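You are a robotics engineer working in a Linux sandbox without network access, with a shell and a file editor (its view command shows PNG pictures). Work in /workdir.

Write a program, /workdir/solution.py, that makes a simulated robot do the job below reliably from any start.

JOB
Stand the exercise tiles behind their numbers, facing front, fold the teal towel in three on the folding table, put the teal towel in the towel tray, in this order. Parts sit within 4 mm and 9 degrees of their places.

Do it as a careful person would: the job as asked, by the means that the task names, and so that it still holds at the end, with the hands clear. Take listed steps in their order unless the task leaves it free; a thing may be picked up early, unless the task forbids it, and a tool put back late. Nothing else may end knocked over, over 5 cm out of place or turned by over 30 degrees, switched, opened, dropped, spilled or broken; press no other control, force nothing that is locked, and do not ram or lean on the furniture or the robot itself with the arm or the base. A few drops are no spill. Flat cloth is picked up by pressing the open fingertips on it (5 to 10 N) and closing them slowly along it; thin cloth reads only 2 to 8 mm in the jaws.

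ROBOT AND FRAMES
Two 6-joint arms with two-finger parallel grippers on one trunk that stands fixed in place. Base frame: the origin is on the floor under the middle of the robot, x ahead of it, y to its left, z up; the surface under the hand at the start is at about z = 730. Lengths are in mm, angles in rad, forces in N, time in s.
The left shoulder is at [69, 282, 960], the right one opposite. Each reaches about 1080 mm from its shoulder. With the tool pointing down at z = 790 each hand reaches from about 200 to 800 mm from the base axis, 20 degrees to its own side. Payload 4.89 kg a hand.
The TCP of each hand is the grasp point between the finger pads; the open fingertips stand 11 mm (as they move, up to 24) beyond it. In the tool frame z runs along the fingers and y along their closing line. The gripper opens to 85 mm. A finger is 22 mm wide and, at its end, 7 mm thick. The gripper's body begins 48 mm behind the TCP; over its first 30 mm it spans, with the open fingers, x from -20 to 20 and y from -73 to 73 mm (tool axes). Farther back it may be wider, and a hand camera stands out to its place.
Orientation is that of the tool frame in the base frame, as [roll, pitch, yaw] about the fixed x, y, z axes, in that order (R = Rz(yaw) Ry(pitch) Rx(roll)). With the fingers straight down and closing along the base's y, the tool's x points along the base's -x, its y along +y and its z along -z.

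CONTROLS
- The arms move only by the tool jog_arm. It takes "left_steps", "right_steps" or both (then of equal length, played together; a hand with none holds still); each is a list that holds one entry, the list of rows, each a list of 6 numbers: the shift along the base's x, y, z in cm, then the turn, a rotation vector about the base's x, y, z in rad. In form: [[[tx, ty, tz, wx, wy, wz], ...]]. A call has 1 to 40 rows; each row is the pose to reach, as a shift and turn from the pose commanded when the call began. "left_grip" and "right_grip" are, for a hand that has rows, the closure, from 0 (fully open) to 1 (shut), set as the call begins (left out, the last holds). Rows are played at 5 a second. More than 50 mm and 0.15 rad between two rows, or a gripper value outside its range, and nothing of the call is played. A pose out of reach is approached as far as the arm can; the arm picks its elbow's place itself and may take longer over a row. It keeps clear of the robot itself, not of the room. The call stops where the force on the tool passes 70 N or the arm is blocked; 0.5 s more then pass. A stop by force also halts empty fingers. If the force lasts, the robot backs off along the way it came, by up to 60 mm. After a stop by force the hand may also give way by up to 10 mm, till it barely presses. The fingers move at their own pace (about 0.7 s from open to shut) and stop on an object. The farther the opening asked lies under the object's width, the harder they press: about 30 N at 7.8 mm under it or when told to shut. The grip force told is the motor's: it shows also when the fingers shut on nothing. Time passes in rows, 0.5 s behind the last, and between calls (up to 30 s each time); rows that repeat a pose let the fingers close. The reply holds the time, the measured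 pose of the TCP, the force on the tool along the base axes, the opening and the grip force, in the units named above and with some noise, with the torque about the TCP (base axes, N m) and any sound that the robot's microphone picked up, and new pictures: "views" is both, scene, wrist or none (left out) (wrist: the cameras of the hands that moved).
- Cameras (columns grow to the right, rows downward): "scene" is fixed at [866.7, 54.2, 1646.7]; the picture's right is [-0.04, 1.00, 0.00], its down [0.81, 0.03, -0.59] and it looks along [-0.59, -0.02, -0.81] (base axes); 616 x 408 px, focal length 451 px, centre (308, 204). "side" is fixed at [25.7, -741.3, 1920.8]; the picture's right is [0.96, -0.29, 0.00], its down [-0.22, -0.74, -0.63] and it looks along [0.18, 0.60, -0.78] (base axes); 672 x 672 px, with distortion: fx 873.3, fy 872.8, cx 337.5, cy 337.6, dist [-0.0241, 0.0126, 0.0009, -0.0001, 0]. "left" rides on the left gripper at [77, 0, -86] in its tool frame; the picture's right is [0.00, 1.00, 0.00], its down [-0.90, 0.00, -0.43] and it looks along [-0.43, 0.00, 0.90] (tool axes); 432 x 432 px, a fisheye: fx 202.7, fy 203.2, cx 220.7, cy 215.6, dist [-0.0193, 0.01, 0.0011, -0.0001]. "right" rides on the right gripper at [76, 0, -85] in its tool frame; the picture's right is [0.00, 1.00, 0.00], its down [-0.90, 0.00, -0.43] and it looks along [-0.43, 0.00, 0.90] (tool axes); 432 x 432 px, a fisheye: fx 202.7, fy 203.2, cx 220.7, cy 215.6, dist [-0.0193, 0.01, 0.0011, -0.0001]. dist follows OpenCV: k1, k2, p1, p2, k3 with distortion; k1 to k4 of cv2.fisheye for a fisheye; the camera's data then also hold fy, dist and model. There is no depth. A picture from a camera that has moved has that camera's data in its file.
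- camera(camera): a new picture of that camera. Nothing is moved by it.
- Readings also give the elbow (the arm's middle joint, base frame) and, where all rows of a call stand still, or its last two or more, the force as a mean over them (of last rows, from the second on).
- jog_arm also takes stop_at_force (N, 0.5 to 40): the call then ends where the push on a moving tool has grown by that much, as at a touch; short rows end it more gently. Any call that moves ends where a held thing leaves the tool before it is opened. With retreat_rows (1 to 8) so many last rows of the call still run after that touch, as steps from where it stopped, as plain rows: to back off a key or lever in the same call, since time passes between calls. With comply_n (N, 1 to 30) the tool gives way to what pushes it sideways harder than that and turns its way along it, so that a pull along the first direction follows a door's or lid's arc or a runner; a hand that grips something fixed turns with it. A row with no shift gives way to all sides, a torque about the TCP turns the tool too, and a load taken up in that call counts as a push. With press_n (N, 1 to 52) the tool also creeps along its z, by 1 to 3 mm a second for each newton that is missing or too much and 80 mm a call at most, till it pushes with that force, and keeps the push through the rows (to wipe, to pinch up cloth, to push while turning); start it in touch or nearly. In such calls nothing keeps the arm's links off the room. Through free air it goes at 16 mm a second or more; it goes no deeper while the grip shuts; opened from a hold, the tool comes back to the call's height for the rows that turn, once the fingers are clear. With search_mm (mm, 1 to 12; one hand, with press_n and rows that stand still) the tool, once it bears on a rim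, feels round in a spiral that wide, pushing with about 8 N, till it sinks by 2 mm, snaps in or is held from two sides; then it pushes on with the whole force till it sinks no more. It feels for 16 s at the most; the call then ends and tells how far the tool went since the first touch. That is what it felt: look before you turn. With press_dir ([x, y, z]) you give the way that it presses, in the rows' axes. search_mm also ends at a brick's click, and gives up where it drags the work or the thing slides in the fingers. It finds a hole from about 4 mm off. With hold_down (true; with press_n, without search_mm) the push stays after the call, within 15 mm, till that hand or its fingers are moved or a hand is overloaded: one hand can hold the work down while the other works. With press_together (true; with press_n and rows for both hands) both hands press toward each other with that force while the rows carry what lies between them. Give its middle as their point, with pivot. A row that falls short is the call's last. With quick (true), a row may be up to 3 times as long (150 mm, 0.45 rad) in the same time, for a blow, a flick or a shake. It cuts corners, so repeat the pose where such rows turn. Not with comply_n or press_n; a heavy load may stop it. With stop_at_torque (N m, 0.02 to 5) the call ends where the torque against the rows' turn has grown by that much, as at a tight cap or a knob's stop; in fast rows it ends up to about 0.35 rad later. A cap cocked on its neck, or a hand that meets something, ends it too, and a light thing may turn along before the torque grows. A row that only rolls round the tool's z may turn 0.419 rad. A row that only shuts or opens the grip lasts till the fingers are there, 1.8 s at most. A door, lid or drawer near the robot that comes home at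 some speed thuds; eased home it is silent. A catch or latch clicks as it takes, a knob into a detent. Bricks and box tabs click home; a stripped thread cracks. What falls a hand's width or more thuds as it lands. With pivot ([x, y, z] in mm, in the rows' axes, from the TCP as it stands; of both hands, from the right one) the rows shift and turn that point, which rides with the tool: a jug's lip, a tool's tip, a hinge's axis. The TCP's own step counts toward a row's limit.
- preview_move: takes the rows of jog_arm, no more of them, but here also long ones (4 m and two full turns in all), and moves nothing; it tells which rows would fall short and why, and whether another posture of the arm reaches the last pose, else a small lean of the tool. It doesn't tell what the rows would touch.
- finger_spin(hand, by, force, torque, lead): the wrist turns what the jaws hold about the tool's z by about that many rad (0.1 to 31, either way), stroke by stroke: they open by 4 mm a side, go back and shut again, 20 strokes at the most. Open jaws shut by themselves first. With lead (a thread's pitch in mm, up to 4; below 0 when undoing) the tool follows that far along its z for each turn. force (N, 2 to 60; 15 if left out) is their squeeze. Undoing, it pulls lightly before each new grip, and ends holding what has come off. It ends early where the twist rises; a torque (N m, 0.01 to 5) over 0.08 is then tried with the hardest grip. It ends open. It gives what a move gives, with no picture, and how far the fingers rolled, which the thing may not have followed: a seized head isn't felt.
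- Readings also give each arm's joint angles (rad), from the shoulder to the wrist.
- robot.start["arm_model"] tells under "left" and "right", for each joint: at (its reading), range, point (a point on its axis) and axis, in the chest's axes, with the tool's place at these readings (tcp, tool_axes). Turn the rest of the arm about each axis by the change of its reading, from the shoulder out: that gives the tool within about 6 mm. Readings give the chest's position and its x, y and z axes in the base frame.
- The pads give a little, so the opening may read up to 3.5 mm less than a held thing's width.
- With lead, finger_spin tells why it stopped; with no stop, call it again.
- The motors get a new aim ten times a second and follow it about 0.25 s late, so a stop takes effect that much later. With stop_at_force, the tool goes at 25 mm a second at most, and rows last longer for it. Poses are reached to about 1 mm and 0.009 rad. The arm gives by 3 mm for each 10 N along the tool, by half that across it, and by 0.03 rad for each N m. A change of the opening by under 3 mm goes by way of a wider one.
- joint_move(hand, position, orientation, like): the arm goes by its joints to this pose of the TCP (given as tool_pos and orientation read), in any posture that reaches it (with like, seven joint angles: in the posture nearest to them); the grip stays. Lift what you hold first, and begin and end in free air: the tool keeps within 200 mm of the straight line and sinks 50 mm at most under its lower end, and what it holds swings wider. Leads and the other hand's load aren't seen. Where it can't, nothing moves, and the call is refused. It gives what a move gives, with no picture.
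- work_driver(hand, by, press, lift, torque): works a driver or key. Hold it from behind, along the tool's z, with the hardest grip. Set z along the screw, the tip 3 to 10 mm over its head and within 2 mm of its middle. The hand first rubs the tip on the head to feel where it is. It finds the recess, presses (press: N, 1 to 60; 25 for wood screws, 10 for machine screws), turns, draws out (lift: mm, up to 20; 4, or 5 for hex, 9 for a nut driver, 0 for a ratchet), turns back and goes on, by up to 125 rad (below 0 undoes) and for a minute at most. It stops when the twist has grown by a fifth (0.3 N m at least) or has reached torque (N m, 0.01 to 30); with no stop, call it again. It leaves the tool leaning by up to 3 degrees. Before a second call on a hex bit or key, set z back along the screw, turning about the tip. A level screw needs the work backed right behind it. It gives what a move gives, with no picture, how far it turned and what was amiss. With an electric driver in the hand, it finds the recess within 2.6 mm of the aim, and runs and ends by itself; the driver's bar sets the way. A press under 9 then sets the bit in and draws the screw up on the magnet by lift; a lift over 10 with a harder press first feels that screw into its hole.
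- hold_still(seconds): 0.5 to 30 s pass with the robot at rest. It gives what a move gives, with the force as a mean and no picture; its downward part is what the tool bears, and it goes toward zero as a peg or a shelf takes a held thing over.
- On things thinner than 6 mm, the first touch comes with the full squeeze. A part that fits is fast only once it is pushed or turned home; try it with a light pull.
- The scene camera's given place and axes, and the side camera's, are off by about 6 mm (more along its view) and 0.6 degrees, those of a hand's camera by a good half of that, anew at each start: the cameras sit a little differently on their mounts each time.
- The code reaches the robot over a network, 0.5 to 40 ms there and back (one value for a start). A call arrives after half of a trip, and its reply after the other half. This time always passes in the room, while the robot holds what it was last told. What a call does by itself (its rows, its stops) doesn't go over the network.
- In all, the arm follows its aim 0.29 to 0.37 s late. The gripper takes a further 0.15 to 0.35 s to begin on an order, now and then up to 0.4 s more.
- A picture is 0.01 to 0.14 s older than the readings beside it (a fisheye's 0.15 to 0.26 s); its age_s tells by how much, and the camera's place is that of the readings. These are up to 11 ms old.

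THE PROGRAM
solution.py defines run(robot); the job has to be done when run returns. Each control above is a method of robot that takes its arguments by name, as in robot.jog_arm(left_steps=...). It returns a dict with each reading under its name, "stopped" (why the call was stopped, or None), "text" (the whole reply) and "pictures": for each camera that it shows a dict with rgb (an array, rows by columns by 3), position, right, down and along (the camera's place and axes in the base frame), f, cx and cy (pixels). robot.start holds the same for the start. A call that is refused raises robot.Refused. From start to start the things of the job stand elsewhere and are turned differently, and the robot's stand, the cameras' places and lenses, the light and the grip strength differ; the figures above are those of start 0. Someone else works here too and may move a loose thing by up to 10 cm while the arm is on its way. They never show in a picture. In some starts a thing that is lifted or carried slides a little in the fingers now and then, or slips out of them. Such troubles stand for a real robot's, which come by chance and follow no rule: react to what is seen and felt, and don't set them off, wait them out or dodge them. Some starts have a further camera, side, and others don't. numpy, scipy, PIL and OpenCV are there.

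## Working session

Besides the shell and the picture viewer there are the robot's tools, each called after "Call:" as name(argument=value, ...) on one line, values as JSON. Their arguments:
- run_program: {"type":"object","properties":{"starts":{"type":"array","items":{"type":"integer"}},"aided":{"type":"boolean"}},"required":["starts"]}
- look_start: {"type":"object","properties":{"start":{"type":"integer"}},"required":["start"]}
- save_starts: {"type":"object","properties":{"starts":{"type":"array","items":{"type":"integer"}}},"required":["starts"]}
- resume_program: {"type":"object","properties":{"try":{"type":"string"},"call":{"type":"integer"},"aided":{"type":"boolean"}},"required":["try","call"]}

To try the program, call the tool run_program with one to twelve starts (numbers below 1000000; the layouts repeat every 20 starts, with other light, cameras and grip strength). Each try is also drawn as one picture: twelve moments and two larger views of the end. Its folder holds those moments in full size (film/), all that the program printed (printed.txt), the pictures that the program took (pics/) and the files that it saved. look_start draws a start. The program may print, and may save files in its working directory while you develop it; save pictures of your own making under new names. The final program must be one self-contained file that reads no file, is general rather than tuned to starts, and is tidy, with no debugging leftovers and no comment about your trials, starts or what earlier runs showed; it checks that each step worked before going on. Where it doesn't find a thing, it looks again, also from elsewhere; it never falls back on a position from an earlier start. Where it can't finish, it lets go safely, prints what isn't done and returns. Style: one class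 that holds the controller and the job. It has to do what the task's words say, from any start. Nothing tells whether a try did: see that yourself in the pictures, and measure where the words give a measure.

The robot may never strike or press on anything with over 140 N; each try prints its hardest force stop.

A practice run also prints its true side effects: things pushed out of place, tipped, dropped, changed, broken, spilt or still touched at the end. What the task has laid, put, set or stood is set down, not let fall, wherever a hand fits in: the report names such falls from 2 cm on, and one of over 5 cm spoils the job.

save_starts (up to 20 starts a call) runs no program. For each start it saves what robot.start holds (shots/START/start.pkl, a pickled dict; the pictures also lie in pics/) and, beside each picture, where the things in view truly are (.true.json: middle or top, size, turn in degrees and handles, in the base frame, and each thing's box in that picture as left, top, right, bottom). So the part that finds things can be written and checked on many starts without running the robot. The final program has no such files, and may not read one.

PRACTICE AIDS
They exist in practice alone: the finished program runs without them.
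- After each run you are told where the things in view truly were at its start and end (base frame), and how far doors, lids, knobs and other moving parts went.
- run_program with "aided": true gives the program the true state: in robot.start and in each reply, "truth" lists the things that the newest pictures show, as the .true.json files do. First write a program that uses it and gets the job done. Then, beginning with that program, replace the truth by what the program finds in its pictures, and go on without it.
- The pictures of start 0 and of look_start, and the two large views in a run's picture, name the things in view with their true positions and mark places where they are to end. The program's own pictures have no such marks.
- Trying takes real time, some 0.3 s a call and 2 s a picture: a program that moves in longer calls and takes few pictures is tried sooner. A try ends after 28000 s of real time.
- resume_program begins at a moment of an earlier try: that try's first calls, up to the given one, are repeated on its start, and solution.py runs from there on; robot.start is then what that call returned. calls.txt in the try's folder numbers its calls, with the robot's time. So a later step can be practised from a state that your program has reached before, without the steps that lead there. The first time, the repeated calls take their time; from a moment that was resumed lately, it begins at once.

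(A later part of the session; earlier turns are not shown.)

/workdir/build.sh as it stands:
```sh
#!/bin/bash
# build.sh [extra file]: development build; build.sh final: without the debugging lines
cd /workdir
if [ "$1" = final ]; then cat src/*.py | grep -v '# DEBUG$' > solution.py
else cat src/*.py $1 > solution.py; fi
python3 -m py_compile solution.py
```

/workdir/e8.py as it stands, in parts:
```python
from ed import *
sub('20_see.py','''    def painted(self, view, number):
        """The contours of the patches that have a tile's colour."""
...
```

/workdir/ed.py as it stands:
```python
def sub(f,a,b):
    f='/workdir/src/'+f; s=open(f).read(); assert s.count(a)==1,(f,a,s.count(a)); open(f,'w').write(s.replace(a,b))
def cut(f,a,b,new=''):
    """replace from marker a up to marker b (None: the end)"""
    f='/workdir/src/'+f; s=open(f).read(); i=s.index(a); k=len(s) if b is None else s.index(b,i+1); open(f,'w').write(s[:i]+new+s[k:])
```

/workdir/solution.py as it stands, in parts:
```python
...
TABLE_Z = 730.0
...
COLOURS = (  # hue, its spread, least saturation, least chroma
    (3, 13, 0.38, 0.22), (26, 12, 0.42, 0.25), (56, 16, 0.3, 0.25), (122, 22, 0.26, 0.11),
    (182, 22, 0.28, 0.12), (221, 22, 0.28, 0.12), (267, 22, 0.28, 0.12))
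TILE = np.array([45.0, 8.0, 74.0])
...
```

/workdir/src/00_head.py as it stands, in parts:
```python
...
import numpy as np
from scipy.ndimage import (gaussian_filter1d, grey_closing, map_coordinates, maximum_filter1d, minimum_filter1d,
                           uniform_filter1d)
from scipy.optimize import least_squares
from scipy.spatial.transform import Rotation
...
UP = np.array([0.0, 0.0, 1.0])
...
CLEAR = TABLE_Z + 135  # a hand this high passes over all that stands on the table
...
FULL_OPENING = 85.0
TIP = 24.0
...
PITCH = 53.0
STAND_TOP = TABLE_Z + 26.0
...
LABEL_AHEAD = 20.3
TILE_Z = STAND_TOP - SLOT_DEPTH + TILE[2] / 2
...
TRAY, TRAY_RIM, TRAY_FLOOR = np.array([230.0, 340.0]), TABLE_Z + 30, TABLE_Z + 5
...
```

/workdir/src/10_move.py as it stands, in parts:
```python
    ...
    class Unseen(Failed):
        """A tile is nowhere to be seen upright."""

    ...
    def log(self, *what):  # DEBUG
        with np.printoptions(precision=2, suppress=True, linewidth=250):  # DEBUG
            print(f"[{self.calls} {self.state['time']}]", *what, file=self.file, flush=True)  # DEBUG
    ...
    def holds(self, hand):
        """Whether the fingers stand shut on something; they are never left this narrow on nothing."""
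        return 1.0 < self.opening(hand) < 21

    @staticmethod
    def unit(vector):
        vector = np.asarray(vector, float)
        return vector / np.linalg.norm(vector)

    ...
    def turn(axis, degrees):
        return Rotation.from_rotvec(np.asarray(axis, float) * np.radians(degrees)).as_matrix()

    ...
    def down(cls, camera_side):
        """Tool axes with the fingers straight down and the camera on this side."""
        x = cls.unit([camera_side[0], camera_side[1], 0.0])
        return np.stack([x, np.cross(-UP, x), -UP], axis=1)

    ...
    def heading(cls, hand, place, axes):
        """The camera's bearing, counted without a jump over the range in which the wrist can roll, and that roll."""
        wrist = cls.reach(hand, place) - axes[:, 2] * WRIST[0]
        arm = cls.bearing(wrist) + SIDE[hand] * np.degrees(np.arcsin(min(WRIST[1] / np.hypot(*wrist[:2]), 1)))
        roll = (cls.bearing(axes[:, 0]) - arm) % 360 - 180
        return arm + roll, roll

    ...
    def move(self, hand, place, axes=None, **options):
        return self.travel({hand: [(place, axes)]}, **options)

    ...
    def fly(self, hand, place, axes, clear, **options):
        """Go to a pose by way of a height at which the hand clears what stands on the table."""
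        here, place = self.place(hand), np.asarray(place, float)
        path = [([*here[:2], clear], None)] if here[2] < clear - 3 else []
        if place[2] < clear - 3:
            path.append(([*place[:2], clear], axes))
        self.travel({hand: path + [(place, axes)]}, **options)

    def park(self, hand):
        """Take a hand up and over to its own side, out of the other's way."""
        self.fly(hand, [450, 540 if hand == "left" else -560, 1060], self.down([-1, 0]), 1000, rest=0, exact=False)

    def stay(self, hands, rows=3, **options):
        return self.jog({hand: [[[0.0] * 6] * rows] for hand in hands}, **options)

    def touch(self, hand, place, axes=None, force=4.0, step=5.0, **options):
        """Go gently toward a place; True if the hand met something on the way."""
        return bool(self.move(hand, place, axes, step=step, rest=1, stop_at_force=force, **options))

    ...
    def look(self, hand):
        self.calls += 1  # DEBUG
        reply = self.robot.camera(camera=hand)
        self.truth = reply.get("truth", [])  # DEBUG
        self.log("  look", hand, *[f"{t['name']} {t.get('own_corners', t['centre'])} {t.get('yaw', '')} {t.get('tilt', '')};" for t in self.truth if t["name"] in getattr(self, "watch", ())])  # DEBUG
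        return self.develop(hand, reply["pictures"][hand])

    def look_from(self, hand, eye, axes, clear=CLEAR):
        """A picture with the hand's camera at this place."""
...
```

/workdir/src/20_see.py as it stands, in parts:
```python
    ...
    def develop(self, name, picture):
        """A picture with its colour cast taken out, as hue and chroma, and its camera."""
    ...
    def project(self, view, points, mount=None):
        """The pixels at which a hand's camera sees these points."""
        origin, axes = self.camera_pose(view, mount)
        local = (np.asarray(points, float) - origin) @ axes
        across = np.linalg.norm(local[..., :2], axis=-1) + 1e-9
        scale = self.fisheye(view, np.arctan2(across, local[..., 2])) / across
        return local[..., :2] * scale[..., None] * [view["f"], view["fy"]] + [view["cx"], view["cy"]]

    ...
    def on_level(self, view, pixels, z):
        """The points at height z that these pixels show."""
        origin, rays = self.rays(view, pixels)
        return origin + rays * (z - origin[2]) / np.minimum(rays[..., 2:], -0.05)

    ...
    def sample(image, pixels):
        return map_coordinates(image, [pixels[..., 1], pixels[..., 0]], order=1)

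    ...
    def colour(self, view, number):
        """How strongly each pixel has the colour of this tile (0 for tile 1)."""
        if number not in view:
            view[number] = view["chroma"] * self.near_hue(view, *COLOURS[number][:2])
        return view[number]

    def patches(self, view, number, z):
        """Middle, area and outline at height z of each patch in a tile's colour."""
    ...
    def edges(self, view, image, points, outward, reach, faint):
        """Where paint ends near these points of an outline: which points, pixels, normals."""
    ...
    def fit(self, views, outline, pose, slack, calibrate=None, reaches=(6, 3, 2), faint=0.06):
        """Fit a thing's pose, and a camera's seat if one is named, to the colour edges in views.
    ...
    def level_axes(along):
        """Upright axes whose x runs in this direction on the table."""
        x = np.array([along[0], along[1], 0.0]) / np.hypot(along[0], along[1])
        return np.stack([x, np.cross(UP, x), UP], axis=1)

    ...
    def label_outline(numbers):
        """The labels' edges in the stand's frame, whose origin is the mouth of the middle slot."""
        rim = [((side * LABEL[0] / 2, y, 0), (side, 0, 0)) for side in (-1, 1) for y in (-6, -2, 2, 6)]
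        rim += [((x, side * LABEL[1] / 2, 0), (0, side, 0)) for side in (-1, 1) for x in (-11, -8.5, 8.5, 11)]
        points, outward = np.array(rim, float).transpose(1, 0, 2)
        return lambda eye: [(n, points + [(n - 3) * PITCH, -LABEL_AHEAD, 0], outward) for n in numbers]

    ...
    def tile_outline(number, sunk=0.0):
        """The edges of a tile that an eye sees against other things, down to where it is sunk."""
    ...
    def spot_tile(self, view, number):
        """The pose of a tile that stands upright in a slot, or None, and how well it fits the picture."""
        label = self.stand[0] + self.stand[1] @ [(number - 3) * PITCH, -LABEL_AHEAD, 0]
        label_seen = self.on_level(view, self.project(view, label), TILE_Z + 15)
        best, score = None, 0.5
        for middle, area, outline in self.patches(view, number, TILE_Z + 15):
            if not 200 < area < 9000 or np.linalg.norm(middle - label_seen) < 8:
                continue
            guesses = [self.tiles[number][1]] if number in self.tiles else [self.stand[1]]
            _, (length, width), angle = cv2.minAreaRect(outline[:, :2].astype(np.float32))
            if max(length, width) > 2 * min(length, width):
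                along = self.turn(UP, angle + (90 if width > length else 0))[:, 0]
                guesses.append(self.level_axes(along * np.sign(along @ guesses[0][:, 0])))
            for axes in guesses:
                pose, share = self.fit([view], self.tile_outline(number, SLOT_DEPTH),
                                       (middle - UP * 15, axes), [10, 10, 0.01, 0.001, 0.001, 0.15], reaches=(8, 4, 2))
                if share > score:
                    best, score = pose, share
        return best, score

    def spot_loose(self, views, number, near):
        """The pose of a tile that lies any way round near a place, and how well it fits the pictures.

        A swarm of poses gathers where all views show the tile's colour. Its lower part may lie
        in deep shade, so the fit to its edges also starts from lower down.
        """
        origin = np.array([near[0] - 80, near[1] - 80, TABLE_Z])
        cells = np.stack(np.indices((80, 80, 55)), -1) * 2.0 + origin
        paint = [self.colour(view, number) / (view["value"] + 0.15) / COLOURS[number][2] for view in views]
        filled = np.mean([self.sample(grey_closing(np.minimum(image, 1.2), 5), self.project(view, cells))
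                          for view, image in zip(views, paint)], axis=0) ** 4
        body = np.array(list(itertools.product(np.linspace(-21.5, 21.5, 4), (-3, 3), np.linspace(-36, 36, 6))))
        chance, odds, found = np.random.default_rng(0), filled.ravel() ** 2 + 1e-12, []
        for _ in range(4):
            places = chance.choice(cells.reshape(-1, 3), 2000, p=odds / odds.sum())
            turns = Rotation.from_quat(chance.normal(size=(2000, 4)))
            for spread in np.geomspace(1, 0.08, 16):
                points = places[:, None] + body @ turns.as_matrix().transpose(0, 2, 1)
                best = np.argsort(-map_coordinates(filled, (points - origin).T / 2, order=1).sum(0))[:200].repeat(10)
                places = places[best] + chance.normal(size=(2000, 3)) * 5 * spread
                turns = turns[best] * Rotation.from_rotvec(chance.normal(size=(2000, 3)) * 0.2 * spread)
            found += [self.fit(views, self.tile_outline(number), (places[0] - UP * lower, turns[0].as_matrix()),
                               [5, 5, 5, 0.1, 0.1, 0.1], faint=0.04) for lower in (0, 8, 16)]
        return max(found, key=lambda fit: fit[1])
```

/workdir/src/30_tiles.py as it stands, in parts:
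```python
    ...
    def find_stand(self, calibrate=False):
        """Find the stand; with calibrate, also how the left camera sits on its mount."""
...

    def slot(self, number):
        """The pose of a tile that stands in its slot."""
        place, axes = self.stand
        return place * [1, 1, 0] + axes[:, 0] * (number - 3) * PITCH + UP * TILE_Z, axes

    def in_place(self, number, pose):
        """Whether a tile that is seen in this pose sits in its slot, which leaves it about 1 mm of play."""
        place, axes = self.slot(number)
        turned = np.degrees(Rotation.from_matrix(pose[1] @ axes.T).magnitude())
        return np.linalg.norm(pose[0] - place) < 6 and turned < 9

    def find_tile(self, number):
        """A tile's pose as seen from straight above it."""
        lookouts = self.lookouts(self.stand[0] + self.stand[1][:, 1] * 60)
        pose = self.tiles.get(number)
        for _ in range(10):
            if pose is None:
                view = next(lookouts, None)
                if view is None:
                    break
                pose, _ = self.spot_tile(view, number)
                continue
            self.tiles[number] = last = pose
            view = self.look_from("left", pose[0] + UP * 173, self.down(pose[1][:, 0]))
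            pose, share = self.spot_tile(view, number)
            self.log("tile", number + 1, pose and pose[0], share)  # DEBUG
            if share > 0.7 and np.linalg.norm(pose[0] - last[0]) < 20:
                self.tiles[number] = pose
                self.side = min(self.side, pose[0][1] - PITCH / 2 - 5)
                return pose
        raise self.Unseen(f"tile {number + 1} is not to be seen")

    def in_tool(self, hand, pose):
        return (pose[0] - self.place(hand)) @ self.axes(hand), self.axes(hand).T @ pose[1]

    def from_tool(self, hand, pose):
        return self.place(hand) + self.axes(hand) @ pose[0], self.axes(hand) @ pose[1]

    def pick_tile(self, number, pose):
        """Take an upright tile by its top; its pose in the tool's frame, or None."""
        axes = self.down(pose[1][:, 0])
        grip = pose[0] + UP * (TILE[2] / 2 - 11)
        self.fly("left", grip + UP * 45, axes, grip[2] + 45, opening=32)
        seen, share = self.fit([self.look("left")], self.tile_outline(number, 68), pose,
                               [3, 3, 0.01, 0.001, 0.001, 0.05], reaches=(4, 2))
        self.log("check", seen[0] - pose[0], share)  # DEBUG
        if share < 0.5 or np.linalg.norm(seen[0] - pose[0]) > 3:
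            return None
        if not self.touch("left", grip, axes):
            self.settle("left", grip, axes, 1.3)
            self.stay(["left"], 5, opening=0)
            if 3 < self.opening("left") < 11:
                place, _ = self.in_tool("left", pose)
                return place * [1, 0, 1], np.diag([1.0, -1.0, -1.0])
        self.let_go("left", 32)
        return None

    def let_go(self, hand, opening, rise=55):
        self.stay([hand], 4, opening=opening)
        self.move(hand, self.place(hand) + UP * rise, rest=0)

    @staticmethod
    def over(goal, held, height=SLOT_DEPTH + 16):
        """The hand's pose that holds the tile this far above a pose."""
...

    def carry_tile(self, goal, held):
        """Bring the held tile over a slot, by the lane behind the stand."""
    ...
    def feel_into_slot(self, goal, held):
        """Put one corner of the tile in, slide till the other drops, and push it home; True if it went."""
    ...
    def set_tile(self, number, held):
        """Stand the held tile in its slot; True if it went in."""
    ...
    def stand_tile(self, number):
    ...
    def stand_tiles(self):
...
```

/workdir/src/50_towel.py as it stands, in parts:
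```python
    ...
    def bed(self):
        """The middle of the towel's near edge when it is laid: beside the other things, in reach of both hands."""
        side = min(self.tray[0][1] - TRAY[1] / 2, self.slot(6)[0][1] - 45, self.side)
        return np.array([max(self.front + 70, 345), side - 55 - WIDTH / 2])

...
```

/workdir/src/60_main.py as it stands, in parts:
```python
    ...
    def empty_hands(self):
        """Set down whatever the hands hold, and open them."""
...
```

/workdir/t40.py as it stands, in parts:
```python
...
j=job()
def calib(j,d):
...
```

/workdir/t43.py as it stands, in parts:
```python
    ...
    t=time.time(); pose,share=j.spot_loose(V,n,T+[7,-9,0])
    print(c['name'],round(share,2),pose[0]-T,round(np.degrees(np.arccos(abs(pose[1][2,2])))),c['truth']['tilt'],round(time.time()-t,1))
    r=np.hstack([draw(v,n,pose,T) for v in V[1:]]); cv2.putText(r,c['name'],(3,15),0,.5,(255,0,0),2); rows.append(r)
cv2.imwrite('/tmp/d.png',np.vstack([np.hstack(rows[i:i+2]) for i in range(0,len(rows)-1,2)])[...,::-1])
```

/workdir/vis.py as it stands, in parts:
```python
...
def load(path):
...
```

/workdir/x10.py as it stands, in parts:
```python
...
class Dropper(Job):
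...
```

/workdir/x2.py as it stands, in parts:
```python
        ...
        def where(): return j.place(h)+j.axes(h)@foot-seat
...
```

```bash
cd /workdir; cat > e9.py <<'E'
from ed import *
cut('20_see.py','    def spot_loose(',None,'''    def spot_loose(self, views, number, near):
        """The pose of a tile that lies any way round near a place, and how well it fits the pictures.

        A swarm of poses gathers where the tile's faces cover the most of its colour and the
        least of anything else, low ones preferred; the best is fitted to the colour's edges.
        """
        origin, shape = np.array([near[0] - 90, near[1] - 90, TABLE_Z - 4]), np.array([90, 90, 60])
        cells = np.stack(np.indices(shape), -1) * 2.0 + origin
        paint = np.stack([self.sample(grey_closing(self.colour(view, number), 5), self.project(view, cells))
                          for view in views], -1)
        paint = np.where(cells[..., 2:] < TABLE_Z - 1, -2, np.minimum(paint / COLOURS[number][3], 1.3) - 0.4)
        sights = np.array([self.unit(view["position"] - near) for view in views]).T
        chance, odds = np.random.default_rng(0), np.exp(12 * paint.mean(-1).ravel())
        normals = np.repeat(np.vstack([np.eye(3), -np.eye(3)]), [9, 50, 6] * 2, axis=0)
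        found = []
        for _ in range(4):
            places = chance.choice(cells.reshape(-1, 3), 1000, p=odds / odds.sum())
            turns = Rotation.from_quat(chance.normal(size=(1000, 4)))
            for spread in np.geomspace(1, 0.1, 20):
                skin = np.where(normals, normals, chance.uniform(-1, 1, normals.shape)) * TILE / 2
                axes = turns.inv().as_matrix()
                at = np.clip(np.rint((places[:, None] + skin @ axes - origin) / 2).astype(int), 0, shape - 1)
                cover = np.sum(paint[*at.transpose(2, 0, 1)] * np.maximum(normals @ axes @ sights, 0), (1, 2))
                best = np.argsort(0.3 * places[:, 2] - cover)[:100].repeat(10)
                pose = places[best].mean(0), axes[best[0]].T
                places = places[best] + chance.normal(size=(1000, 3)) * 5 * spread
                turns = turns[best] * Rotation.from_rotvec(chance.normal(size=(1000, 3)) * 0.25 * spread)
            found.append(self.fit(views, self.tile_outline(number), pose, [5, 5, 5, 0.1, 0.1, 0.1], faint=0.04))
        self.found = found  # DEBUG
        return max(found, key=lambda fit: fit[1])

''')
sub('20_see.py','paint[*at.transpose(2, 0, 1)]','paint[tuple(at.transpose(2, 0, 1))]')
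E
python3 e9.py; sed -i 's/,round(time.time()-t,1))/,round(time.time()-t,1),np.array([f[1] for f in j.found]))/' t43.py; python3 t43.py
```

```text
0/7 0.78 [ 0.91 -0.55 -0.24] 1 0 2.3 [0.77 0.78 0.77 0.78]
0/2 0.31 [-114.11  126.37   -4.78] 65 38 2.0 [0.18 0.31 0.17 0.04]
0/3 0.78 [ 0.54 -1.43  1.25] 89 90 2.2 [0.77 0.77 0.77 0.78]
11/3 0.76 [0.83 0.05 1.32] 89 90 2.3 [0.74 0.75 0.74 0.76]
11/4 0.78 [0.1  0.99 0.39] 72 73 2.3 [0.78 0.77 0.78 0.77]
11/2 0.58 [ 0.78 -0.03  1.54] 80 90 2.3 [0.55 0.55 0.58 0.56]
15/2 0.76 [-0.17 -0.94 -0.06] 1 0 2.2 [0.75 0.75 0.75 0.77]
15/4 0.62 [-0.75  0.46 -0.06] 90 90 2.1 [0.62 0.62 0.61 0.61]
15/7 0.66 [ 0.45 -0.    1.31] 88 90 2.2 [0.65 0.64 0.64 0.67]
17/5 0.58 [-4.92 -0.95 -0.4 ] 7 0 2.3 [0.49 0.48 0.48 0.58]
17/4 0.88 [-0.86 -0.54  0.71] 90 90 2.1 [0.88 0.87 0.87 0.88]
17/1 0.2 [-60.44 116.47 -12.05] 66 0 2.1 [0.2  0.17 0.17 0.19]
3/1 0.95 [-0.16  0.9   0.19] 0 0 2.0 [0.94 0.95 0.94 0.95]
3/3 0.86 [0.85 0.39 0.24] 0 0 1.6 [0.85 0.85 0.85 0.85]
3/6 0.88 [0.86 0.32 0.78] 90 90 1.8 [0.87 0.87 0.86 0.88]
7/4 0.71 [-0.89  0.43 -0.05] 89 90 1.7 [0.71 0.71 0.71 0.71]
7/5 0.68 [-0.32 -0.19  0.31] 90 90 1.7 [0.68 0.66 0.62 0.65]
7/6 0.64 [-1.04  0.62 -0.39] 1 90 2.1 [0.64 0.64 0.64 0.64]
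```

```bash
cd /workdir; cat > e9.py <<'E'
from ed import *
cut('20_see.py','    def spot_loose(',None,'''    def spot_loose(self, views, number, near):
        """The pose of a tile that lies any way round near a place, and how well it fits the pictures.

        A swarm of poses gathers where the tile's faces cover the most of its colour and the
        least of anything else, low ones preferred; the best is fitted to the colour's edges.
        """
        origin, shape = np.array([near[0] - 90, near[1] - 90, TABLE_Z - 2]), np.array([90, 90, 60])
        cells = np.stack(np.indices(shape), -1) * 2.0 + origin
        label = self.stand[0] + self.label_outline([number])(None)[0][1] @ self.stand[1].T
        paint = []
        for view in views:
            image = np.minimum(grey_closing(self.colour(view, number), 5) / COLOURS[number][3], 1.3) - 0.4
            cv2.fillConvexPoly(image, cv2.convexHull(self.project(view, label).round().astype(np.int32)), -0.1)
            paint.append(np.pad(self.sample(image, self.project(view, cells[1:-1, 1:-1, 1:-1])), 1, constant_values=-2))
        paint, sights = np.stack(paint, -1), np.array([self.unit(view["position"] - near) for view in views]).T
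        normals = np.repeat(np.vstack([np.eye(3), -np.eye(3)]), [9, 50, 6] * 2, axis=0)
        chance, odds, found = np.random.default_rng(0), np.exp(12 * paint.mean(-1, dtype=float).ravel()), []
        for _ in range(3):
            places = chance.choice(cells.reshape(-1, 3), 1000, p=odds / odds.sum())
            turns = Rotation.from_quat(chance.normal(size=(1000, 4)))
            for spread in np.geomspace(1, 0.1, 20):
                skin = np.where(normals, normals, chance.uniform(-1, 1, normals.shape)) * TILE / 2
                axes = turns.inv().as_matrix()
                at = np.clip(np.rint((places[:, None] + skin @ axes - origin) / 2).astype(int), 0, shape - 1)
                cover = np.sum(paint[tuple(at.transpose(2, 0, 1))] * np.maximum(normals @ axes @ sights, 0), (1, 2))
                best = np.argsort(0.3 * places[:, 2] - cover)[:100].repeat(10)
                pose = places[best].mean(0), axes[best[0]].T
                places = places[best] + chance.normal(size=(1000, 3)) * 5 * spread
                turns = turns[best] * Rotation.from_rotvec(chance.normal(size=(1000, 3)) * 0.25 * spread)
            found.append(self.fit(views, self.tile_outline(number), pose, [5, 5, 5, 0.1, 0.1, 0.1], faint=0.04))
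        self.found = found  # DEBUG
        return max(found, key=lambda fit: fit[1])

    def way_round(self, views, number, pose, expected):
        """Of the four poses that look alike in outline, the one with print at the top of its front.

        Where that part is hidden, the axes nearest to the expected ones are taken.
        """
        band = np.array([[(x, -TILE[1] / 2, z) for x in range(-17, 18)] for z in range(21, 33)])

        def likelihood(axes):
            contrast = []
            for view in views:
                pixels = self.project(view, pose[0] + band @ axes.T)
                if (self.unit(pose[0] - view["position"]) @ axes[:, 1] > 0.3
                        and np.percentile(self.sample(self.colour(view, number), pixels), 20) > COLOURS[number][3] / 2):
                    grey = np.log(self.sample(view["rgb"].mean(-1) + 1, pixels))
                    contrast.append(np.std(gaussian_filter(grey, 1) - gaussian_filter(grey, 3)) - 0.02)
            self.ev = getattr(self, "ev", [])[-3:] + [np.round(np.array(contrast) + 0.02, 3).tolist()]  # DEBUG
            return np.median(contrast or 0) + 0.001 * np.sum(axes * expected)

        return pose[0], max((pose[1] * [a, b, a * b] for a in (1, -1) for b in (1, -1)), key=likelihood)

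''')
sub('00_head.py','''from scipy.ndimage import (gaussian_filter1d, grey_closing, map_coordinates, maximum_filter1d, minimum_filter1d,
                           uniform_filter1d)
''','''from scipy.ndimage import (gaussian_filter, gaussian_filter1d, grey_closing, map_coordinates, maximum_filter1d,
                           minimum_filter1d, uniform_filter1d)
''')
E
python3 e9.py; sed -i 's/    r=np.hstack/    p=j.way_round(V,n,pose,j.stand[1]); print("      up",p[1][:,2],"front",-p[1][:,1],j.ev)\n    r=np.hstack/' t43.py; python3 t43.py
```

```text
0/7 0.78 [ 0.86 -0.58 -0.17] 0 0 1.7 [0.77 0.78 0.78]
      up [-0.01 -0.01  1.  ] front [-1.    0.04 -0.01] [[], [0.079], [0.011], []]
0/2 0.66 [ 0.78 -1.24  1.56] 12 38 1.8 [0.65 0.66 0.2 ]
      up [-0.04  0.2   0.98] front [-1.    0.04 -0.05] [[0.053], [0.075], [0.003], []]
0/3 0.78 [ 0.53 -1.39  1.2 ] 89 90 1.5 [0.78 0.77 0.77]
      up [-1.    0.05 -0.01] front [ 0.01  0.01 -1.  ] [[0.006, 0.005, 0.007], [], [0.003, 0.004, 0.004, 0.005], []]
11/3 0.76 [0.94 0.1  1.16] 89 90 1.9 [0.73 0.73 0.76]
      up [-0.13 -0.99  0.01] front [-0.99  0.13 -0.04] [[], [], [], []]
11/4 0.78 [0.07 1.04 0.41] 71 73 1.5 [0.78 0.78 0.77]
      up [ 0.44 -0.84  0.32] front [-0.52  0.05  0.85] [[0.104, 0.097, 0.124, 0.087, 0.111], [], [0.021, 0.025, 0.023, 0.018, 0.026], []]
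11/2 0.57 [ 0.76 -0.05  1.53] 80 90 1.6 [0.55 0.57 0.56]
      up [-0.15 -0.97  0.17] front [-0.41  0.22  0.88] [[0.017, 0.029, 0.019, 0.021, 0.031], [], [0.073, 0.065, 0.091], []]
15/2 0.76 [-0.48 -0.83 -0.1 ] 1 0 1.6 [0.76 0.74 0.76]
      up [0.01 0.01 1.  ] front [-1.    0.    0.01] [[0.068], [], [], [0.017]]
15/4 0.64 [ 0.45  0.57 -0.16] 90 90 1.7 [0.61 0.64 0.59]
      up [-0.01  1.    0.  ] front [-1.   -0.01 -0.05] [[], [], [], []]
15/7 0.64 [-0.22  0.03  0.9 ] 88 90 1.8 [0.65 0.64 0.65]
      up [-0.07 -1.    0.03] front [-1.    0.07 -0.02] [[], [], [], []]
17/5 0.77 [-1.02 -0.89 -0.93] 1 0 1.7 [0.77 0.77 0.77]
      up [0.01 0.   1.  ] front [-1.   -0.02  0.01] [[], [0.077], [0.004], []]
17/4 0.88 [-0.82 -0.56  0.7 ] 90 90 1.8 [0.89 0.88 0.89]
      up [-1.   -0.09 -0.01] front [ 0.01  0.   -1.  ] [[0.014, 0.013, 0.011, 0.01, 0.013], [], [0.007, 0.005, 0.009, 0.009, 0.011], []]
17/1 0.84 [-1.18 -0.52  0.07] 1 0 1.7 [0.83 0.83 0.82]
      up [0.02 0.01 1.  ] front [-1.   -0.02  0.02] [[], [0.074], [0.016], []]
3/1 0.95 [-0.16  0.89  0.18] 0 0 1.7 [0.95 0.95 0.95]
      up [ 0.01 -0.    1.  ] front [-1.   -0.02  0.01] [[], [0.006], [0.087], []]
3/3 0.86 [0.83 0.36 0.19] 0 0 1.8 [0.85 0.85 0.85]
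      up [-0.  0.  1.] front [-1.   -0.02 -0.  ] [[0.02], [0.111], [0.003], []]
3/6 0.88 [0.86 0.32 0.8 ] 90 90 1.7 [0.86 0.88 0.87]
      up [ 0.02 -1.   -0.01] front [-1.   -0.02 -0.  ] [[0.009], [0.046], [0.013], []]
7/4 0.71 [-0.87  0.42 -0.1 ] 89 90 1.7 [0.71 0.71 0.71]
      up [0.09 1.   0.02] front [-1.    0.09 -0.01] [[], [], [], []]
7/5 0.68 [-0.33 -0.19  0.32] 90 90 1.8 [0.68 0.68 0.66]
      up [-0.04  1.    0.  ] front [-1.   -0.04  0.02] [[], [], [], []]
7/6 0.64 [-1.04  0.62 -0.39] 1 90 1.8 [0.64 0.64 0.64]
      up [ 0.01 -0.01  1.  ] front [-1.   -0.04  0.01] [[], [0.017], [0.086], []]
```

```bash
cd /workdir; cat runs/04[01]_start*/log.txt | grep -o ' w[0-9.]* g[-0-9.]*' | awk '{w=substr($1,2)+0; g=substr($2,2)+0; k=(w<=1?"a shut":(w<21?"b held":"c open")); n[k]++; if(!(k in lo)||g<lo[k])lo[k]=g; if(g>hi[k])hi[k]=g; if(k=="b held"&&g<12)c++; if(k=="c open"&&g>8)d++} END{for(k in n)print k,n[k],lo[k],hi[k]; print c,d}'; sed -n '/def set_tile/,/def faces_back/p;/def stand_tile(/,/def stand_tiles/p' src/30_tiles.py; sed -n 15,27p src/10_move.py
```

```text
c open 1720 0 5.7
b held 1085 2.1 44.3
a shut 11 22.1 35.8
130 
    def set_tile(self, number, held):
        """Stand the held tile in its slot; True if it went in."""
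        self.carry_tile(self.slot(number), held)
        for _ in range(6):
            if not self.holds("left"):
                raise self.Slipped("the fingers are empty")
            if number + 1 in self.tiles and self.in_place(number + 1, self.tiles[number + 1]):
                self.move("left", self.place("left") + UP * 30, step=15, rest=3)  # the neighbour hides the foot
            view = self.look("left")
            stand, share = self.fit([view], self.label_outline(range(number, min(number + 3, 7))),
                                    self.stand, [3, 3, 0.01, 0.001, 0.001, 0.003])
            self.log("over slot", number + 1, "stand", (stand[0] - self.stand[0]) @ stand[1], share)  # DEBUG
            if share < 0.5:
                self.move("left", self.place("left") + UP * 90)
                self.find_stand()
                self.fly("left", *self.over(self.slot(number), held), CLEAR + 40, rest=3)
                continue
            self.stand, held = stand, self.held_tile(view, number, held)
            if self.feel_into_slot(self.slot(number), held):
                return True
            self.move("left", self.place("left") + UP * 15, step=8, rest=0)
            self.move("left", *self.over(self.slot(number), held), step=8, rest=3)
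        self.carry_tile(self.tiles[number], held)
        self.feel_into_slot(self.tiles[number], held)
        return False

    def faces_back(self, pose):
    def stand_tile(self, number):
        for _ in range(4):
            pose = self.find_tile(number)
            if self.in_place(number, pose):
                return
            held = self.pick_tile(number, pose)
            if held is None:
                continue
            try:
                went_in = self.set_tile(number, held)
            except self.Slipped:
                self.log("SLIPPED", __import__("sys").exc_info()[1])  # DEBUG
                went_in = False
            self.let_go("left", 28)
            if went_in:
                self.tiles[number] = self.slot(number)
                return

    def stand_tiles(self):

    def __init__(self, robot):
        self.robot = robot
        self.state = robot.start
        self.mounts = {hand: np.zeros(6) for hand in HANDS}
        self.stand = None
        self.tiles = {}
        self.tray = self.front = None
        self.side = np.inf
        self.misses = []
        self.done = set()
        self.calls, self.file = 0, open("log.txt", "w")  # DEBUG
```

```bash
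cd /workdir; cat > e10.py <<'E'
from ed import *
sub('20_see.py','gaussian_filter(grey, 3)) - 0.02)','gaussian_filter(grey, 3)) - 0.03)')
sub('20_see.py','np.array(contrast) + 0.02','np.array(contrast) + 0.03')
sub('10_move.py','''        self.tiles = {}
''','''        self.tiles = {}
        self.loose = set()
''')
sub('10_move.py','''        """Whether the fingers stand shut on something; they are never left this narrow on nothing."""
        return 1.0 < self.opening(hand) < 21
''','''        """Whether the fingers stand shut on something; empty, they are never left narrow or squeezing."""
        return self.opening(hand) > 1 and (self.opening(hand) < 21 or self.state[hand + "_grasp_force"] > 12)
''')
sub('10_move.py','"""A tile is nowhere to be seen upright."""','"""A tile is nowhere to be seen."""') if 'A tile is nowhere' in open('src/10_move.py').read() else sub('00_head.py','"""A tile is nowhere to be seen upright."""','"""A tile is nowhere to be seen."""')
cut('30_tiles.py','    def find_tile(','    def in_tool(','''    def find_tile(self, number):
        """A tile's pose: seen from straight above, as long as it stands in a slot."""
        lookouts = self.lookouts(self.stand[0] + self.stand[1][:, 1] * 60)
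        pose = self.tiles.get(number)
        for _ in range(0 if number in self.loose else 10):
            if pose is None:
                view = next(lookouts, None)
                if view is None:
                    break
                pose, _ = self.spot_tile(view, number)
                continue
            self.tiles[number] = last = pose
            view = self.look_from("left", pose[0] + UP * 173, self.down(pose[1][:, 0]))
            pose, share = self.spot_tile(view, number)
            self.log("tile", number + 1, pose and pose[0], share)  # DEBUG
            if share > 0.7 and np.linalg.norm(pose[0] - last[0]) < 20:
                self.side = min(self.side, pose[0][1] - PITCH / 2 - 5)
                return pose
        self.loose.add(number)
        return self.find_loose(number)

    def find_loose(self, number):
        """The pose of a tile that may have fallen, from five sides."""
        last, tried = self.tiles.get(number, self.slot(number)), []
        for view in self.lookouts(last[0]):
            spots = [middle for middle, area, _ in self.patches(view, number, STAND_TOP) if 120 < area < 6000
                     and np.linalg.norm(middle - last[0]) < 350
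                     and (area > 900 or np.linalg.norm(middle - self.label(number)) > 10)]
            for near in sorted(spots, key=lambda spot: np.linalg.norm(spot - last[0]))[:3]:
                if sum(np.linalg.norm(near - spot) < 30 for spot in tried) > 1:
                    continue
                tried.append(near)
                views = [view] + [self.look_from("left", near + [x, y, 200], self.down([-abs(y), -abs(x)]))
                                  for x, y in ((0, 130), (0, -130), (130, 0), (-130, 0))]
                pose, share = self.spot_loose(views, number, near)
                self.log("loose", number + 1, near, pose[0], share)  # DEBUG
                if share > 0.5:
                    pose = self.way_round(views, number, pose, last[1])  # DEBUG
                    self.log("   up", pose[1][:, 2], "front", -pose[1][:, 1], self.ev, [(t["centre"], t["tilt"]) for t in self.truth if t["name"] == "exercise tile" and np.linalg.norm(t["centre"] - pose[0]) < 20])  # DEBUG
                    return self.way_round(views, number, pose, last[1])
        raise self.Unseen(f"tile {number + 1} is not to be seen")

''')
sub('30_tiles.py','''    def slot(self, number):''','''    def label(self, number):
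        return self.stand[0] + self.stand[1] @ [(number - 3) * PITCH, -LABEL_AHEAD, 0]

    def slot(self, number):''')
sub('20_see.py','''        label = self.stand[0] + self.stand[1] @ [(number - 3) * PITCH, -LABEL_AHEAD, 0]
        label_seen = self.on_level(view, self.project(view, label), TILE_Z + 15)
''','''        label_seen = self.on_level(view, self.project(view, self.label(number)), TILE_Z + 15)
''')
sub('30_tiles.py','''        axes = self.down(pose[1][:, 0])
        grip = pose[0] + UP * (TILE[2] / 2 - 11)
''','''        axes = pose[1] * [1, -1, -1]
        grip = pose[0] + pose[1][:, 2] * (TILE[2] / 2 - 11)
''')
sub('30_tiles.py','[3, 3, 0.01, 0.001, 0.001, 0.05], reaches=(4, 2))\n        self.log("check"','[3, 3, 0.01, 0.001, 0.001, 0.05], reaches=(12, 4, 2))\n        self.log("check"')
sub('30_tiles.py','np.linalg.norm(seen[0] - pose[0]) > 3:','np.linalg.norm(seen[0] - pose[0]) > 3.5:')
sub('30_tiles.py','''        self.carry_tile(self.slot(number), held)
        for _ in range(6):''','''        if number in self.loose:
            self.fly("left", *self.over(self.slot(number), held), CLEAR + 40, step=25, rest=3)
        else:
            self.carry_tile(self.slot(number), held)
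        for _ in range(6):''')
sub('30_tiles.py','''        self.carry_tile(self.tiles[number], held)
        self.feel_into_slot(self.tiles[number], held)
        return False
''','''        self.set_aside(number, self.stand[1], held)
        return False

    def spare_place(self):
        """A clear place on the table, beyond the end of the lane."""
        lane, along = self.stand[0] + self.stand[1][:, 1] * 45, self.stand[1][:, 0]
        return (lane + along * (self.row_end() - 70 - lane[1]) / along[1]) * [1, 1, 0] + UP * TABLE_Z

    def row_end(self):
        """The y at which the stand and the tiles' holder end on the right."""
        return min(self.slot(6)[0][1] - 45, self.side)

    def set_aside(self, number, axes, held):
        """Lower the held tile, with these axes, onto the spare place."""
        self.tiles[number] = goal = self.spare_place() + UP * (np.abs(axes[2]) @ TILE / 2), axes
        self.fly("left", *self.over(goal, held, 25), CLEAR + 40, step=25)
        self.touch("left", *self.over(goal, held, -8), force=3, step=3)

    def grip_across(self, pose, goal):
        """Tool axes from above that close along the row as nearly as may be, and can take the tile to a goal."""
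        closing = max(pose[1].T, key=lambda axis: abs(axis @ self.stand[1][:, 0]) - 1.5 * abs(axis[2]))
        fingers = self.unit(closing * closing[2] - UP)

        def strain(tool):
            turned = goal[1] @ pose[1].T @ tool
            roll = max(abs(self.heading("left", *at)[1]) for at in ((pose[0], tool), (goal[0], turned)))
            return roll + 500 * (roll > 165) - 400 * turned[2, 0]

        return min((np.stack([np.cross(y, fingers), y, fingers], axis=1) for y in (closing, -closing)), key=strain)

    def turn_up(self, number, pose, offset):
        """Take a fallen tile one step nearer to standing; offset shifts the grip along its length.

        It is first laid on the spare place with its top to the left. There a hand that leans
        by 45 degrees takes it and rolls half round, which raises that end; the same roll lays
        down a tile that stands on its head.
        """
        place, axes = pose
        steepest = np.argmax(np.abs(axes[2]))
        up = np.eye(3)[steepest] * np.sign(axes[2, steepest])
        left = np.eye(3)[2] if steepest < 2 else np.eye(3)[1] * np.sign(axes[2, 1] + 0.2 * axes[1, 1])
        goal = np.array([np.cross(left, up), left, up])
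        askew = Rotation.from_matrix(axes @ goal.T)
        if np.linalg.norm((place - self.spare_place())[:2]) < 40 and askew.magnitude() < 0.35 and up[2] < 1:
            tool = self.turn([1, 0, 0], -45) @ self.down([0, -1 if steepest < 2 else 1])
            tool, goal = askew.as_matrix() @ tool, self.turn(tool[:, 2], 180) @ goal
            offset = 8 if steepest < 2 else -12
        else:
            tool = self.grip_across(pose, (self.spare_place(), goal))
            offset *= abs(tool[:, 1] @ axes[:, 2]) < 0.5
        fingers, width = tool[:, 2], np.abs(tool[:, 1] @ axes) @ TILE
        surface = np.min((TILE / 2 - [0, 0, abs(offset)]) / (np.abs(fingers @ axes) + 1e-6))
        tip = TIP - 13 * (width / FULL_OPENING) ** 2.6
        grip, opening = place + axes[:, 2] * offset + fingers * (17 - surface - tip), min(width + 16, FULL_OPENING)
        self.log("turn up", "goal", goal.ravel(), "tool", fingers, tool[:, 0], width, grip)  # DEBUG
        self.fly("left", grip - fingers * 70 + UP * 10, tool, CLEAR + 40, opening=opening)
        self.move("left", grip - fingers * 40, tool, step=15, stop_at_force=4)
        if self.touch("left", grip, tool, step=3):
            self.move("left", self.place("left") + UP * 1.5, step=2)
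        self.stay(["left"], 5, opening=0)
        if abs(self.opening("left") - width + 1.5) < 4.5:
            self.set_aside(number, goal, self.in_tool("left", pose))
        self.let_go("left", opening)
''')
sub('30_tiles.py','''    def let_go(self, hand, opening, rise=55):
        self.stay([hand], 4, opening=opening)
        self.move(hand, self.place(hand) + UP * rise, rest=0)
''','''    def let_go(self, hand, opening):
        self.stay([hand], 4, opening=opening)
        self.move(hand, self.place(hand) - self.axes(hand)[:, 2] * 55, rest=0)
''')
cut('30_tiles.py','    def stand_tile(self','    def stand_tiles(','''    def stand_tile(self, number):
        for offset in (0, 0, 18, -18) * 3:
            self.tiles[number] = pose = self.find_tile(number)
            if self.in_place(number, pose):
                return
            try:
                if pose[1][2, 2] < np.cos(np.radians(15)):
                    self.turn_up(number, pose, offset)
                    continue
                held = self.pick_tile(number, pose)
                if held is not None:
                    went_in = self.set_tile(number, held)
                    self.let_go("left", 28)
                    if went_in:
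                        self.tiles[number] = self.slot(number)
                        self.loose.discard(number)
                        return
            except self.Slipped:
                self.log("SLIPPED", __import__("sys").exc_info()[1])  # DEBUG
                self.tiles[number] = self.place("left") * [1, 1, 0] + UP * STAND_TOP, self.tiles[number][1]
                self.let_go("left", max(self.opening("left") + 16, 28))
            self.loose.add(number)

''')
sub('50_towel.py','side = min(self.tray[0][1] - TRAY[1] / 2, self.slot(6)[0][1] - 45, self.side)','side = min(self.tray[0][1] - TRAY[1] / 2, self.row_end())')
E
python3 e10.py; grep -n "let_go" src/*.py | cut -c1-110
cat > t41.py <<'E'
from t40 import *
import sys
from multiprocessing import Pool
def one(d):
    fs=calib(j,d); out=[]
    P=[load(f) for f in fs]
    for f,a,b in zip(fs,P,P[1:]):
        if abs(a['position'][2]-950)<3 and abs(b['position'][2]-934)<3 and np.linalg.norm((a['position']-b['position'])[:2])<100:
            va,vb=j.develop('left',a),j.develop('left',b)
            for n in range(7):
                j.tiles={n:(None,j.level_axes(-va['axes'][:,1]))}
                pose,share=j.spot_tile(va,n)
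                if pose is not None and np.linalg.norm((pose[0]-a['position'])[:2])<25:
                    p1,s1=j.fit([vb],j.tile_outline(n,68),pose,[3,3,.01,.001,.001,.05],reaches=(12,4,2))
                    p2,s2=j.fit([vb],j.tile_outline(n,68),(pose[0]+UP*10,pose[1]),[3,3,.01,.001,.001,.05],reaches=(12,4,2))
                    out.append((d[-4:],f[-12:-9],n,np.linalg.norm(p1[0]-pose[0]),s1,np.linalg.norm(p2[0]-pose[0]-UP*10),s2))
    return out
R=sum(Pool(4).map(one,sorted(glob.glob('runs/04[34]_start*'))),[])
A=np.array([r[3:] for r in R]); print(len(R)); print(np.percentile(A,[0,1,5,50,95,99,100],axis=0))
for r in R:
    if r[3]>2.5 or r[4]<.55: print(*r)
print('missed when 10 mm too low:',np.sum((A[:,2]<3.5)&(A[:,3]>=.5)))
E
python3 t41.py
```

```text
src/30_tiles.py:113:        self.let_go("left", 32)
src/30_tiles.py:116:    def let_go(self, hand, opening):
src/30_tiles.py:274:        self.let_go("left", opening)
src/30_tiles.py:320:                    self.let_go("left", 28)
src/30_tiles.py:328:                self.let_go("left", max(self.opening("left") + 16, 28))
158
[[0.02 0.68 1.31 0.57]
 [0.08 0.77 1.72 0.64]
 [0.19 0.85 2.05 0.7 ]
 [1.23 0.9  8.04 0.9 ]
 [5.82 0.9  9.62 1.  ]
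 [6.08 0.91 9.83 1.  ]
 [6.5  1.   9.96 1.  ]]
1001 016 0 2.5670448487418 0.9 7.748272341663474 1.0
1023 016 0 5.303526146636034 0.9 1.8513937258179294 0.65
1045 016 0 4.7330777867665255 0.9 8.921151069609964 1.0
1045 065 2 4.948178806038657 0.875 8.784454191144349 0.975
1045 112 4 4.3023565227065586 0.875 8.965439965854166 1.0
1068 016 0 5.1242487297396355 0.9 4.848119883423786 0.575
1068 065 2 5.820307793943478 0.9 9.807049263178302 0.975
1090 016 0 3.846515914708453 0.9 9.230366382434173 0.75
1090 101 4 4.944366881651173 0.9 8.734089327072082 1.0
1112 016 0 4.373856245478215 0.9 8.912793091501428 1.0
1112 061 2 5.070357669601971 0.9 9.028789461759791 1.0
1112 111 4 4.758104766871198 0.9 9.075844349870486 1.0
1133 016 0 4.894072031867012 0.9 9.034060664859245 0.975
1133 065 2 5.8202305267762835 0.9 8.966673664358332 1.0
1133 113 4 5.053790605948268 0.9 8.626678808004447 1.0
1155 063 2 5.120620380797427 0.9 9.268386543515533 1.0
1155 106 4 4.467738316422935 0.9 8.777126342134057 0.975
1176 068 2 6.04728728956169 0.9 9.015857785970288 0.9
1198 110 4 4.6710975147312315 0.9 8.564923469313237 1.0
1219 016 0 4.4768485225110135 0.9 8.886330725168131 1.0
2000 016 0 5.141151961573901 0.875 8.619144144693864 1.0
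2000 065 2 5.893558878570332 0.9 8.920668714014871 0.9
2022 016 0 4.79049403976301 0.9 9.410625618582127 1.0
2022 062 2 5.831915263678266 0.9 9.801246925777818 1.0
2022 109 4 5.614327649808982 0.85 9.642411786471051 0.925
2044 016 0 3.7742461098629585 0.9 8.605785176122783 1.0
2044 065 2 5.092937265136376 0.9 9.312854895650489 1.0
2066 016 0 5.357393150016868 0.9 9.391631006850938 1.0
2066 060 2 5.8030650017471626 0.9 9.616881830159986 0.975
2066 108 4 5.895620948701338 0.875 9.693015508711763 0.975
2087 016 0 4.428975316661853 0.9 9.33466554170368 1.0
2087 065 2 3.3248151689920697 0.9 1.3080288185053346 0.85
2109 061 2 5.795779564808214 0.9 9.963411650808036 1.0
2109 110 4 5.2989813679245685 0.9 9.370421205358 1.0
2131 016 0 4.515218014454864 0.9 8.143940798178537 1.0
2131 062 2 5.410498102982763 0.9 8.990934186345289 0.975
2131 111 4 4.91057417979083 0.9 8.64029077689424 0.9
2157 016 0 4.461907508067092 0.9 8.545415843946275 1.0
2157 063 2 2.556829466038948 0.9 1.8153686687545472 0.85
2163 016 0 5.762903884531466 0.85 1.987188112678418 0.8
2163 066 1 6.501241033921368 0.9 4.321032282899234 0.675
2163 223 2 5.491960197337307 0.9 8.876988105415295 1.0
2188 016 0 2.578032672802438 0.85 2.0146051373403577 0.825
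2188 065 2 5.7233882885356415 0.9 8.96335834793238 1.0
2210 016 0 5.050386584095184 0.9 8.93162861018505 1.0
2210 066 2 6.1174108383665144 0.9 9.813965565513502 1.0
2210 116 4 5.442886128832105 0.9 8.853930167763389 0.95
2235 016 0 5.137207017010832 0.9 8.80773322002921 1.0
2235 063 2 5.824896209332834 0.9 9.139260691065397 1.0
2235 110 4 5.325253567815463 0.9 8.786333220032812 1.0
missed when 10 mm too low: 27
```

```bash
cd /workdir; cat > e11.py <<'E'
from ed import *
cut('30_tiles.py','    def pick_tile(','        if not self.touch("left", grip, axes):','''    def pick_tile(self, number, pose, view):
        """Take an upright tile by its top; its pose in the tool's frame, or None.

        A last picture tells whether it is still there and, with the earlier view, as high as was thought.
        """
        axes = pose[1] * [1, -1, -1]
        grip = pose[0] + pose[1][:, 2] * (TILE[2] / 2 - 11)
        self.fly("left", grip + UP * 45, axes, grip[2] + 45, opening=32)
        last, top = self.look("left"), self.tile_outline(number, 68)
        seen, share = self.fit([last], top, pose, [3, 3, 0.01, 0.001, 0.001, 0.05], reaches=(4, 2))
        both, _ = self.fit([view, last], top, pose, [3, 3, 6, 0.001, 0.001, 0.05], reaches=(9, 4, 2))
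        self.log("check", seen[0] - pose[0], share, both[0] - pose[0])  # DEBUG
        if share < 0.5 or np.linalg.norm(seen[0] - pose[0]) > 3 or abs(both[0][2] - pose[0][2]) > 6:
            return None
''')
sub('30_tiles.py','''"""A tile's pose: seen from straight above, as long as it stands in a slot."""''','''"""A tile's pose and a view of it: from straight above, as long as it stands in a slot."""''')
sub('30_tiles.py','''                return pose
        self.loose.add''','''                return pose, view
        self.loose.add''')
sub('30_tiles.py','''"""The pose of a tile that may have fallen, from five sides."""''','''"""The pose of a tile that may have fallen, from five sides, and a view of it."""''')
sub('30_tiles.py','return self.way_round(views, number, pose, last[1])\n','return self.way_round(views, number, pose, last[1]), views[1]\n')
sub('30_tiles.py','''            self.tiles[number] = pose = self.find_tile(number)
''','''            pose, view = self.find_tile(number)
            self.tiles[number] = pose
''')
sub('30_tiles.py','held = self.pick_tile(number, pose)','held = self.pick_tile(number, pose, view)')
E
python3 e11.py; cat x10.py - > x12.py <<'E'
def run(robot):
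    j = Dropper(robot); rng = np.random.default_rng(int(abs(robot.start["left_force"][0] * 1000) + abs(robot.start["left_tool_pos"][0] * 10)))
    j.park("right"); view = j.find_stand(calibrate=True)
    for n in range(7):
        p, _ = j.spot_tile(view, n)
        if p is not None: j.tiles[n] = p; j.side = min(j.side, p[0][1] - PITCH / 2 - 5)
    for n in sorted(rng.permutation(7)[:3]):
        n = int(n); j.drop = rng.uniform(0.05, 1.0); t = j.state["time"]
        try: j.stand_tile(n); print(n + 1, "in" if j.in_place(n, j.tiles[n]) else "NOT IN", round(j.state["time"] - t))
        except Exception as e: print("failed", n + 1, repr(e)); j.log(__import__("traceback").format_exc()); j.empty_hands()
    j.look_from("left", j.stand[0] - j.stand[1][:, 1] * 150 + UP * 210, j.turn(j.stand[1][:, 0], 10) @ j.down(-j.stand[1][:, 1]))
E
./build.sh x12.py
```

```text
(no output)
```

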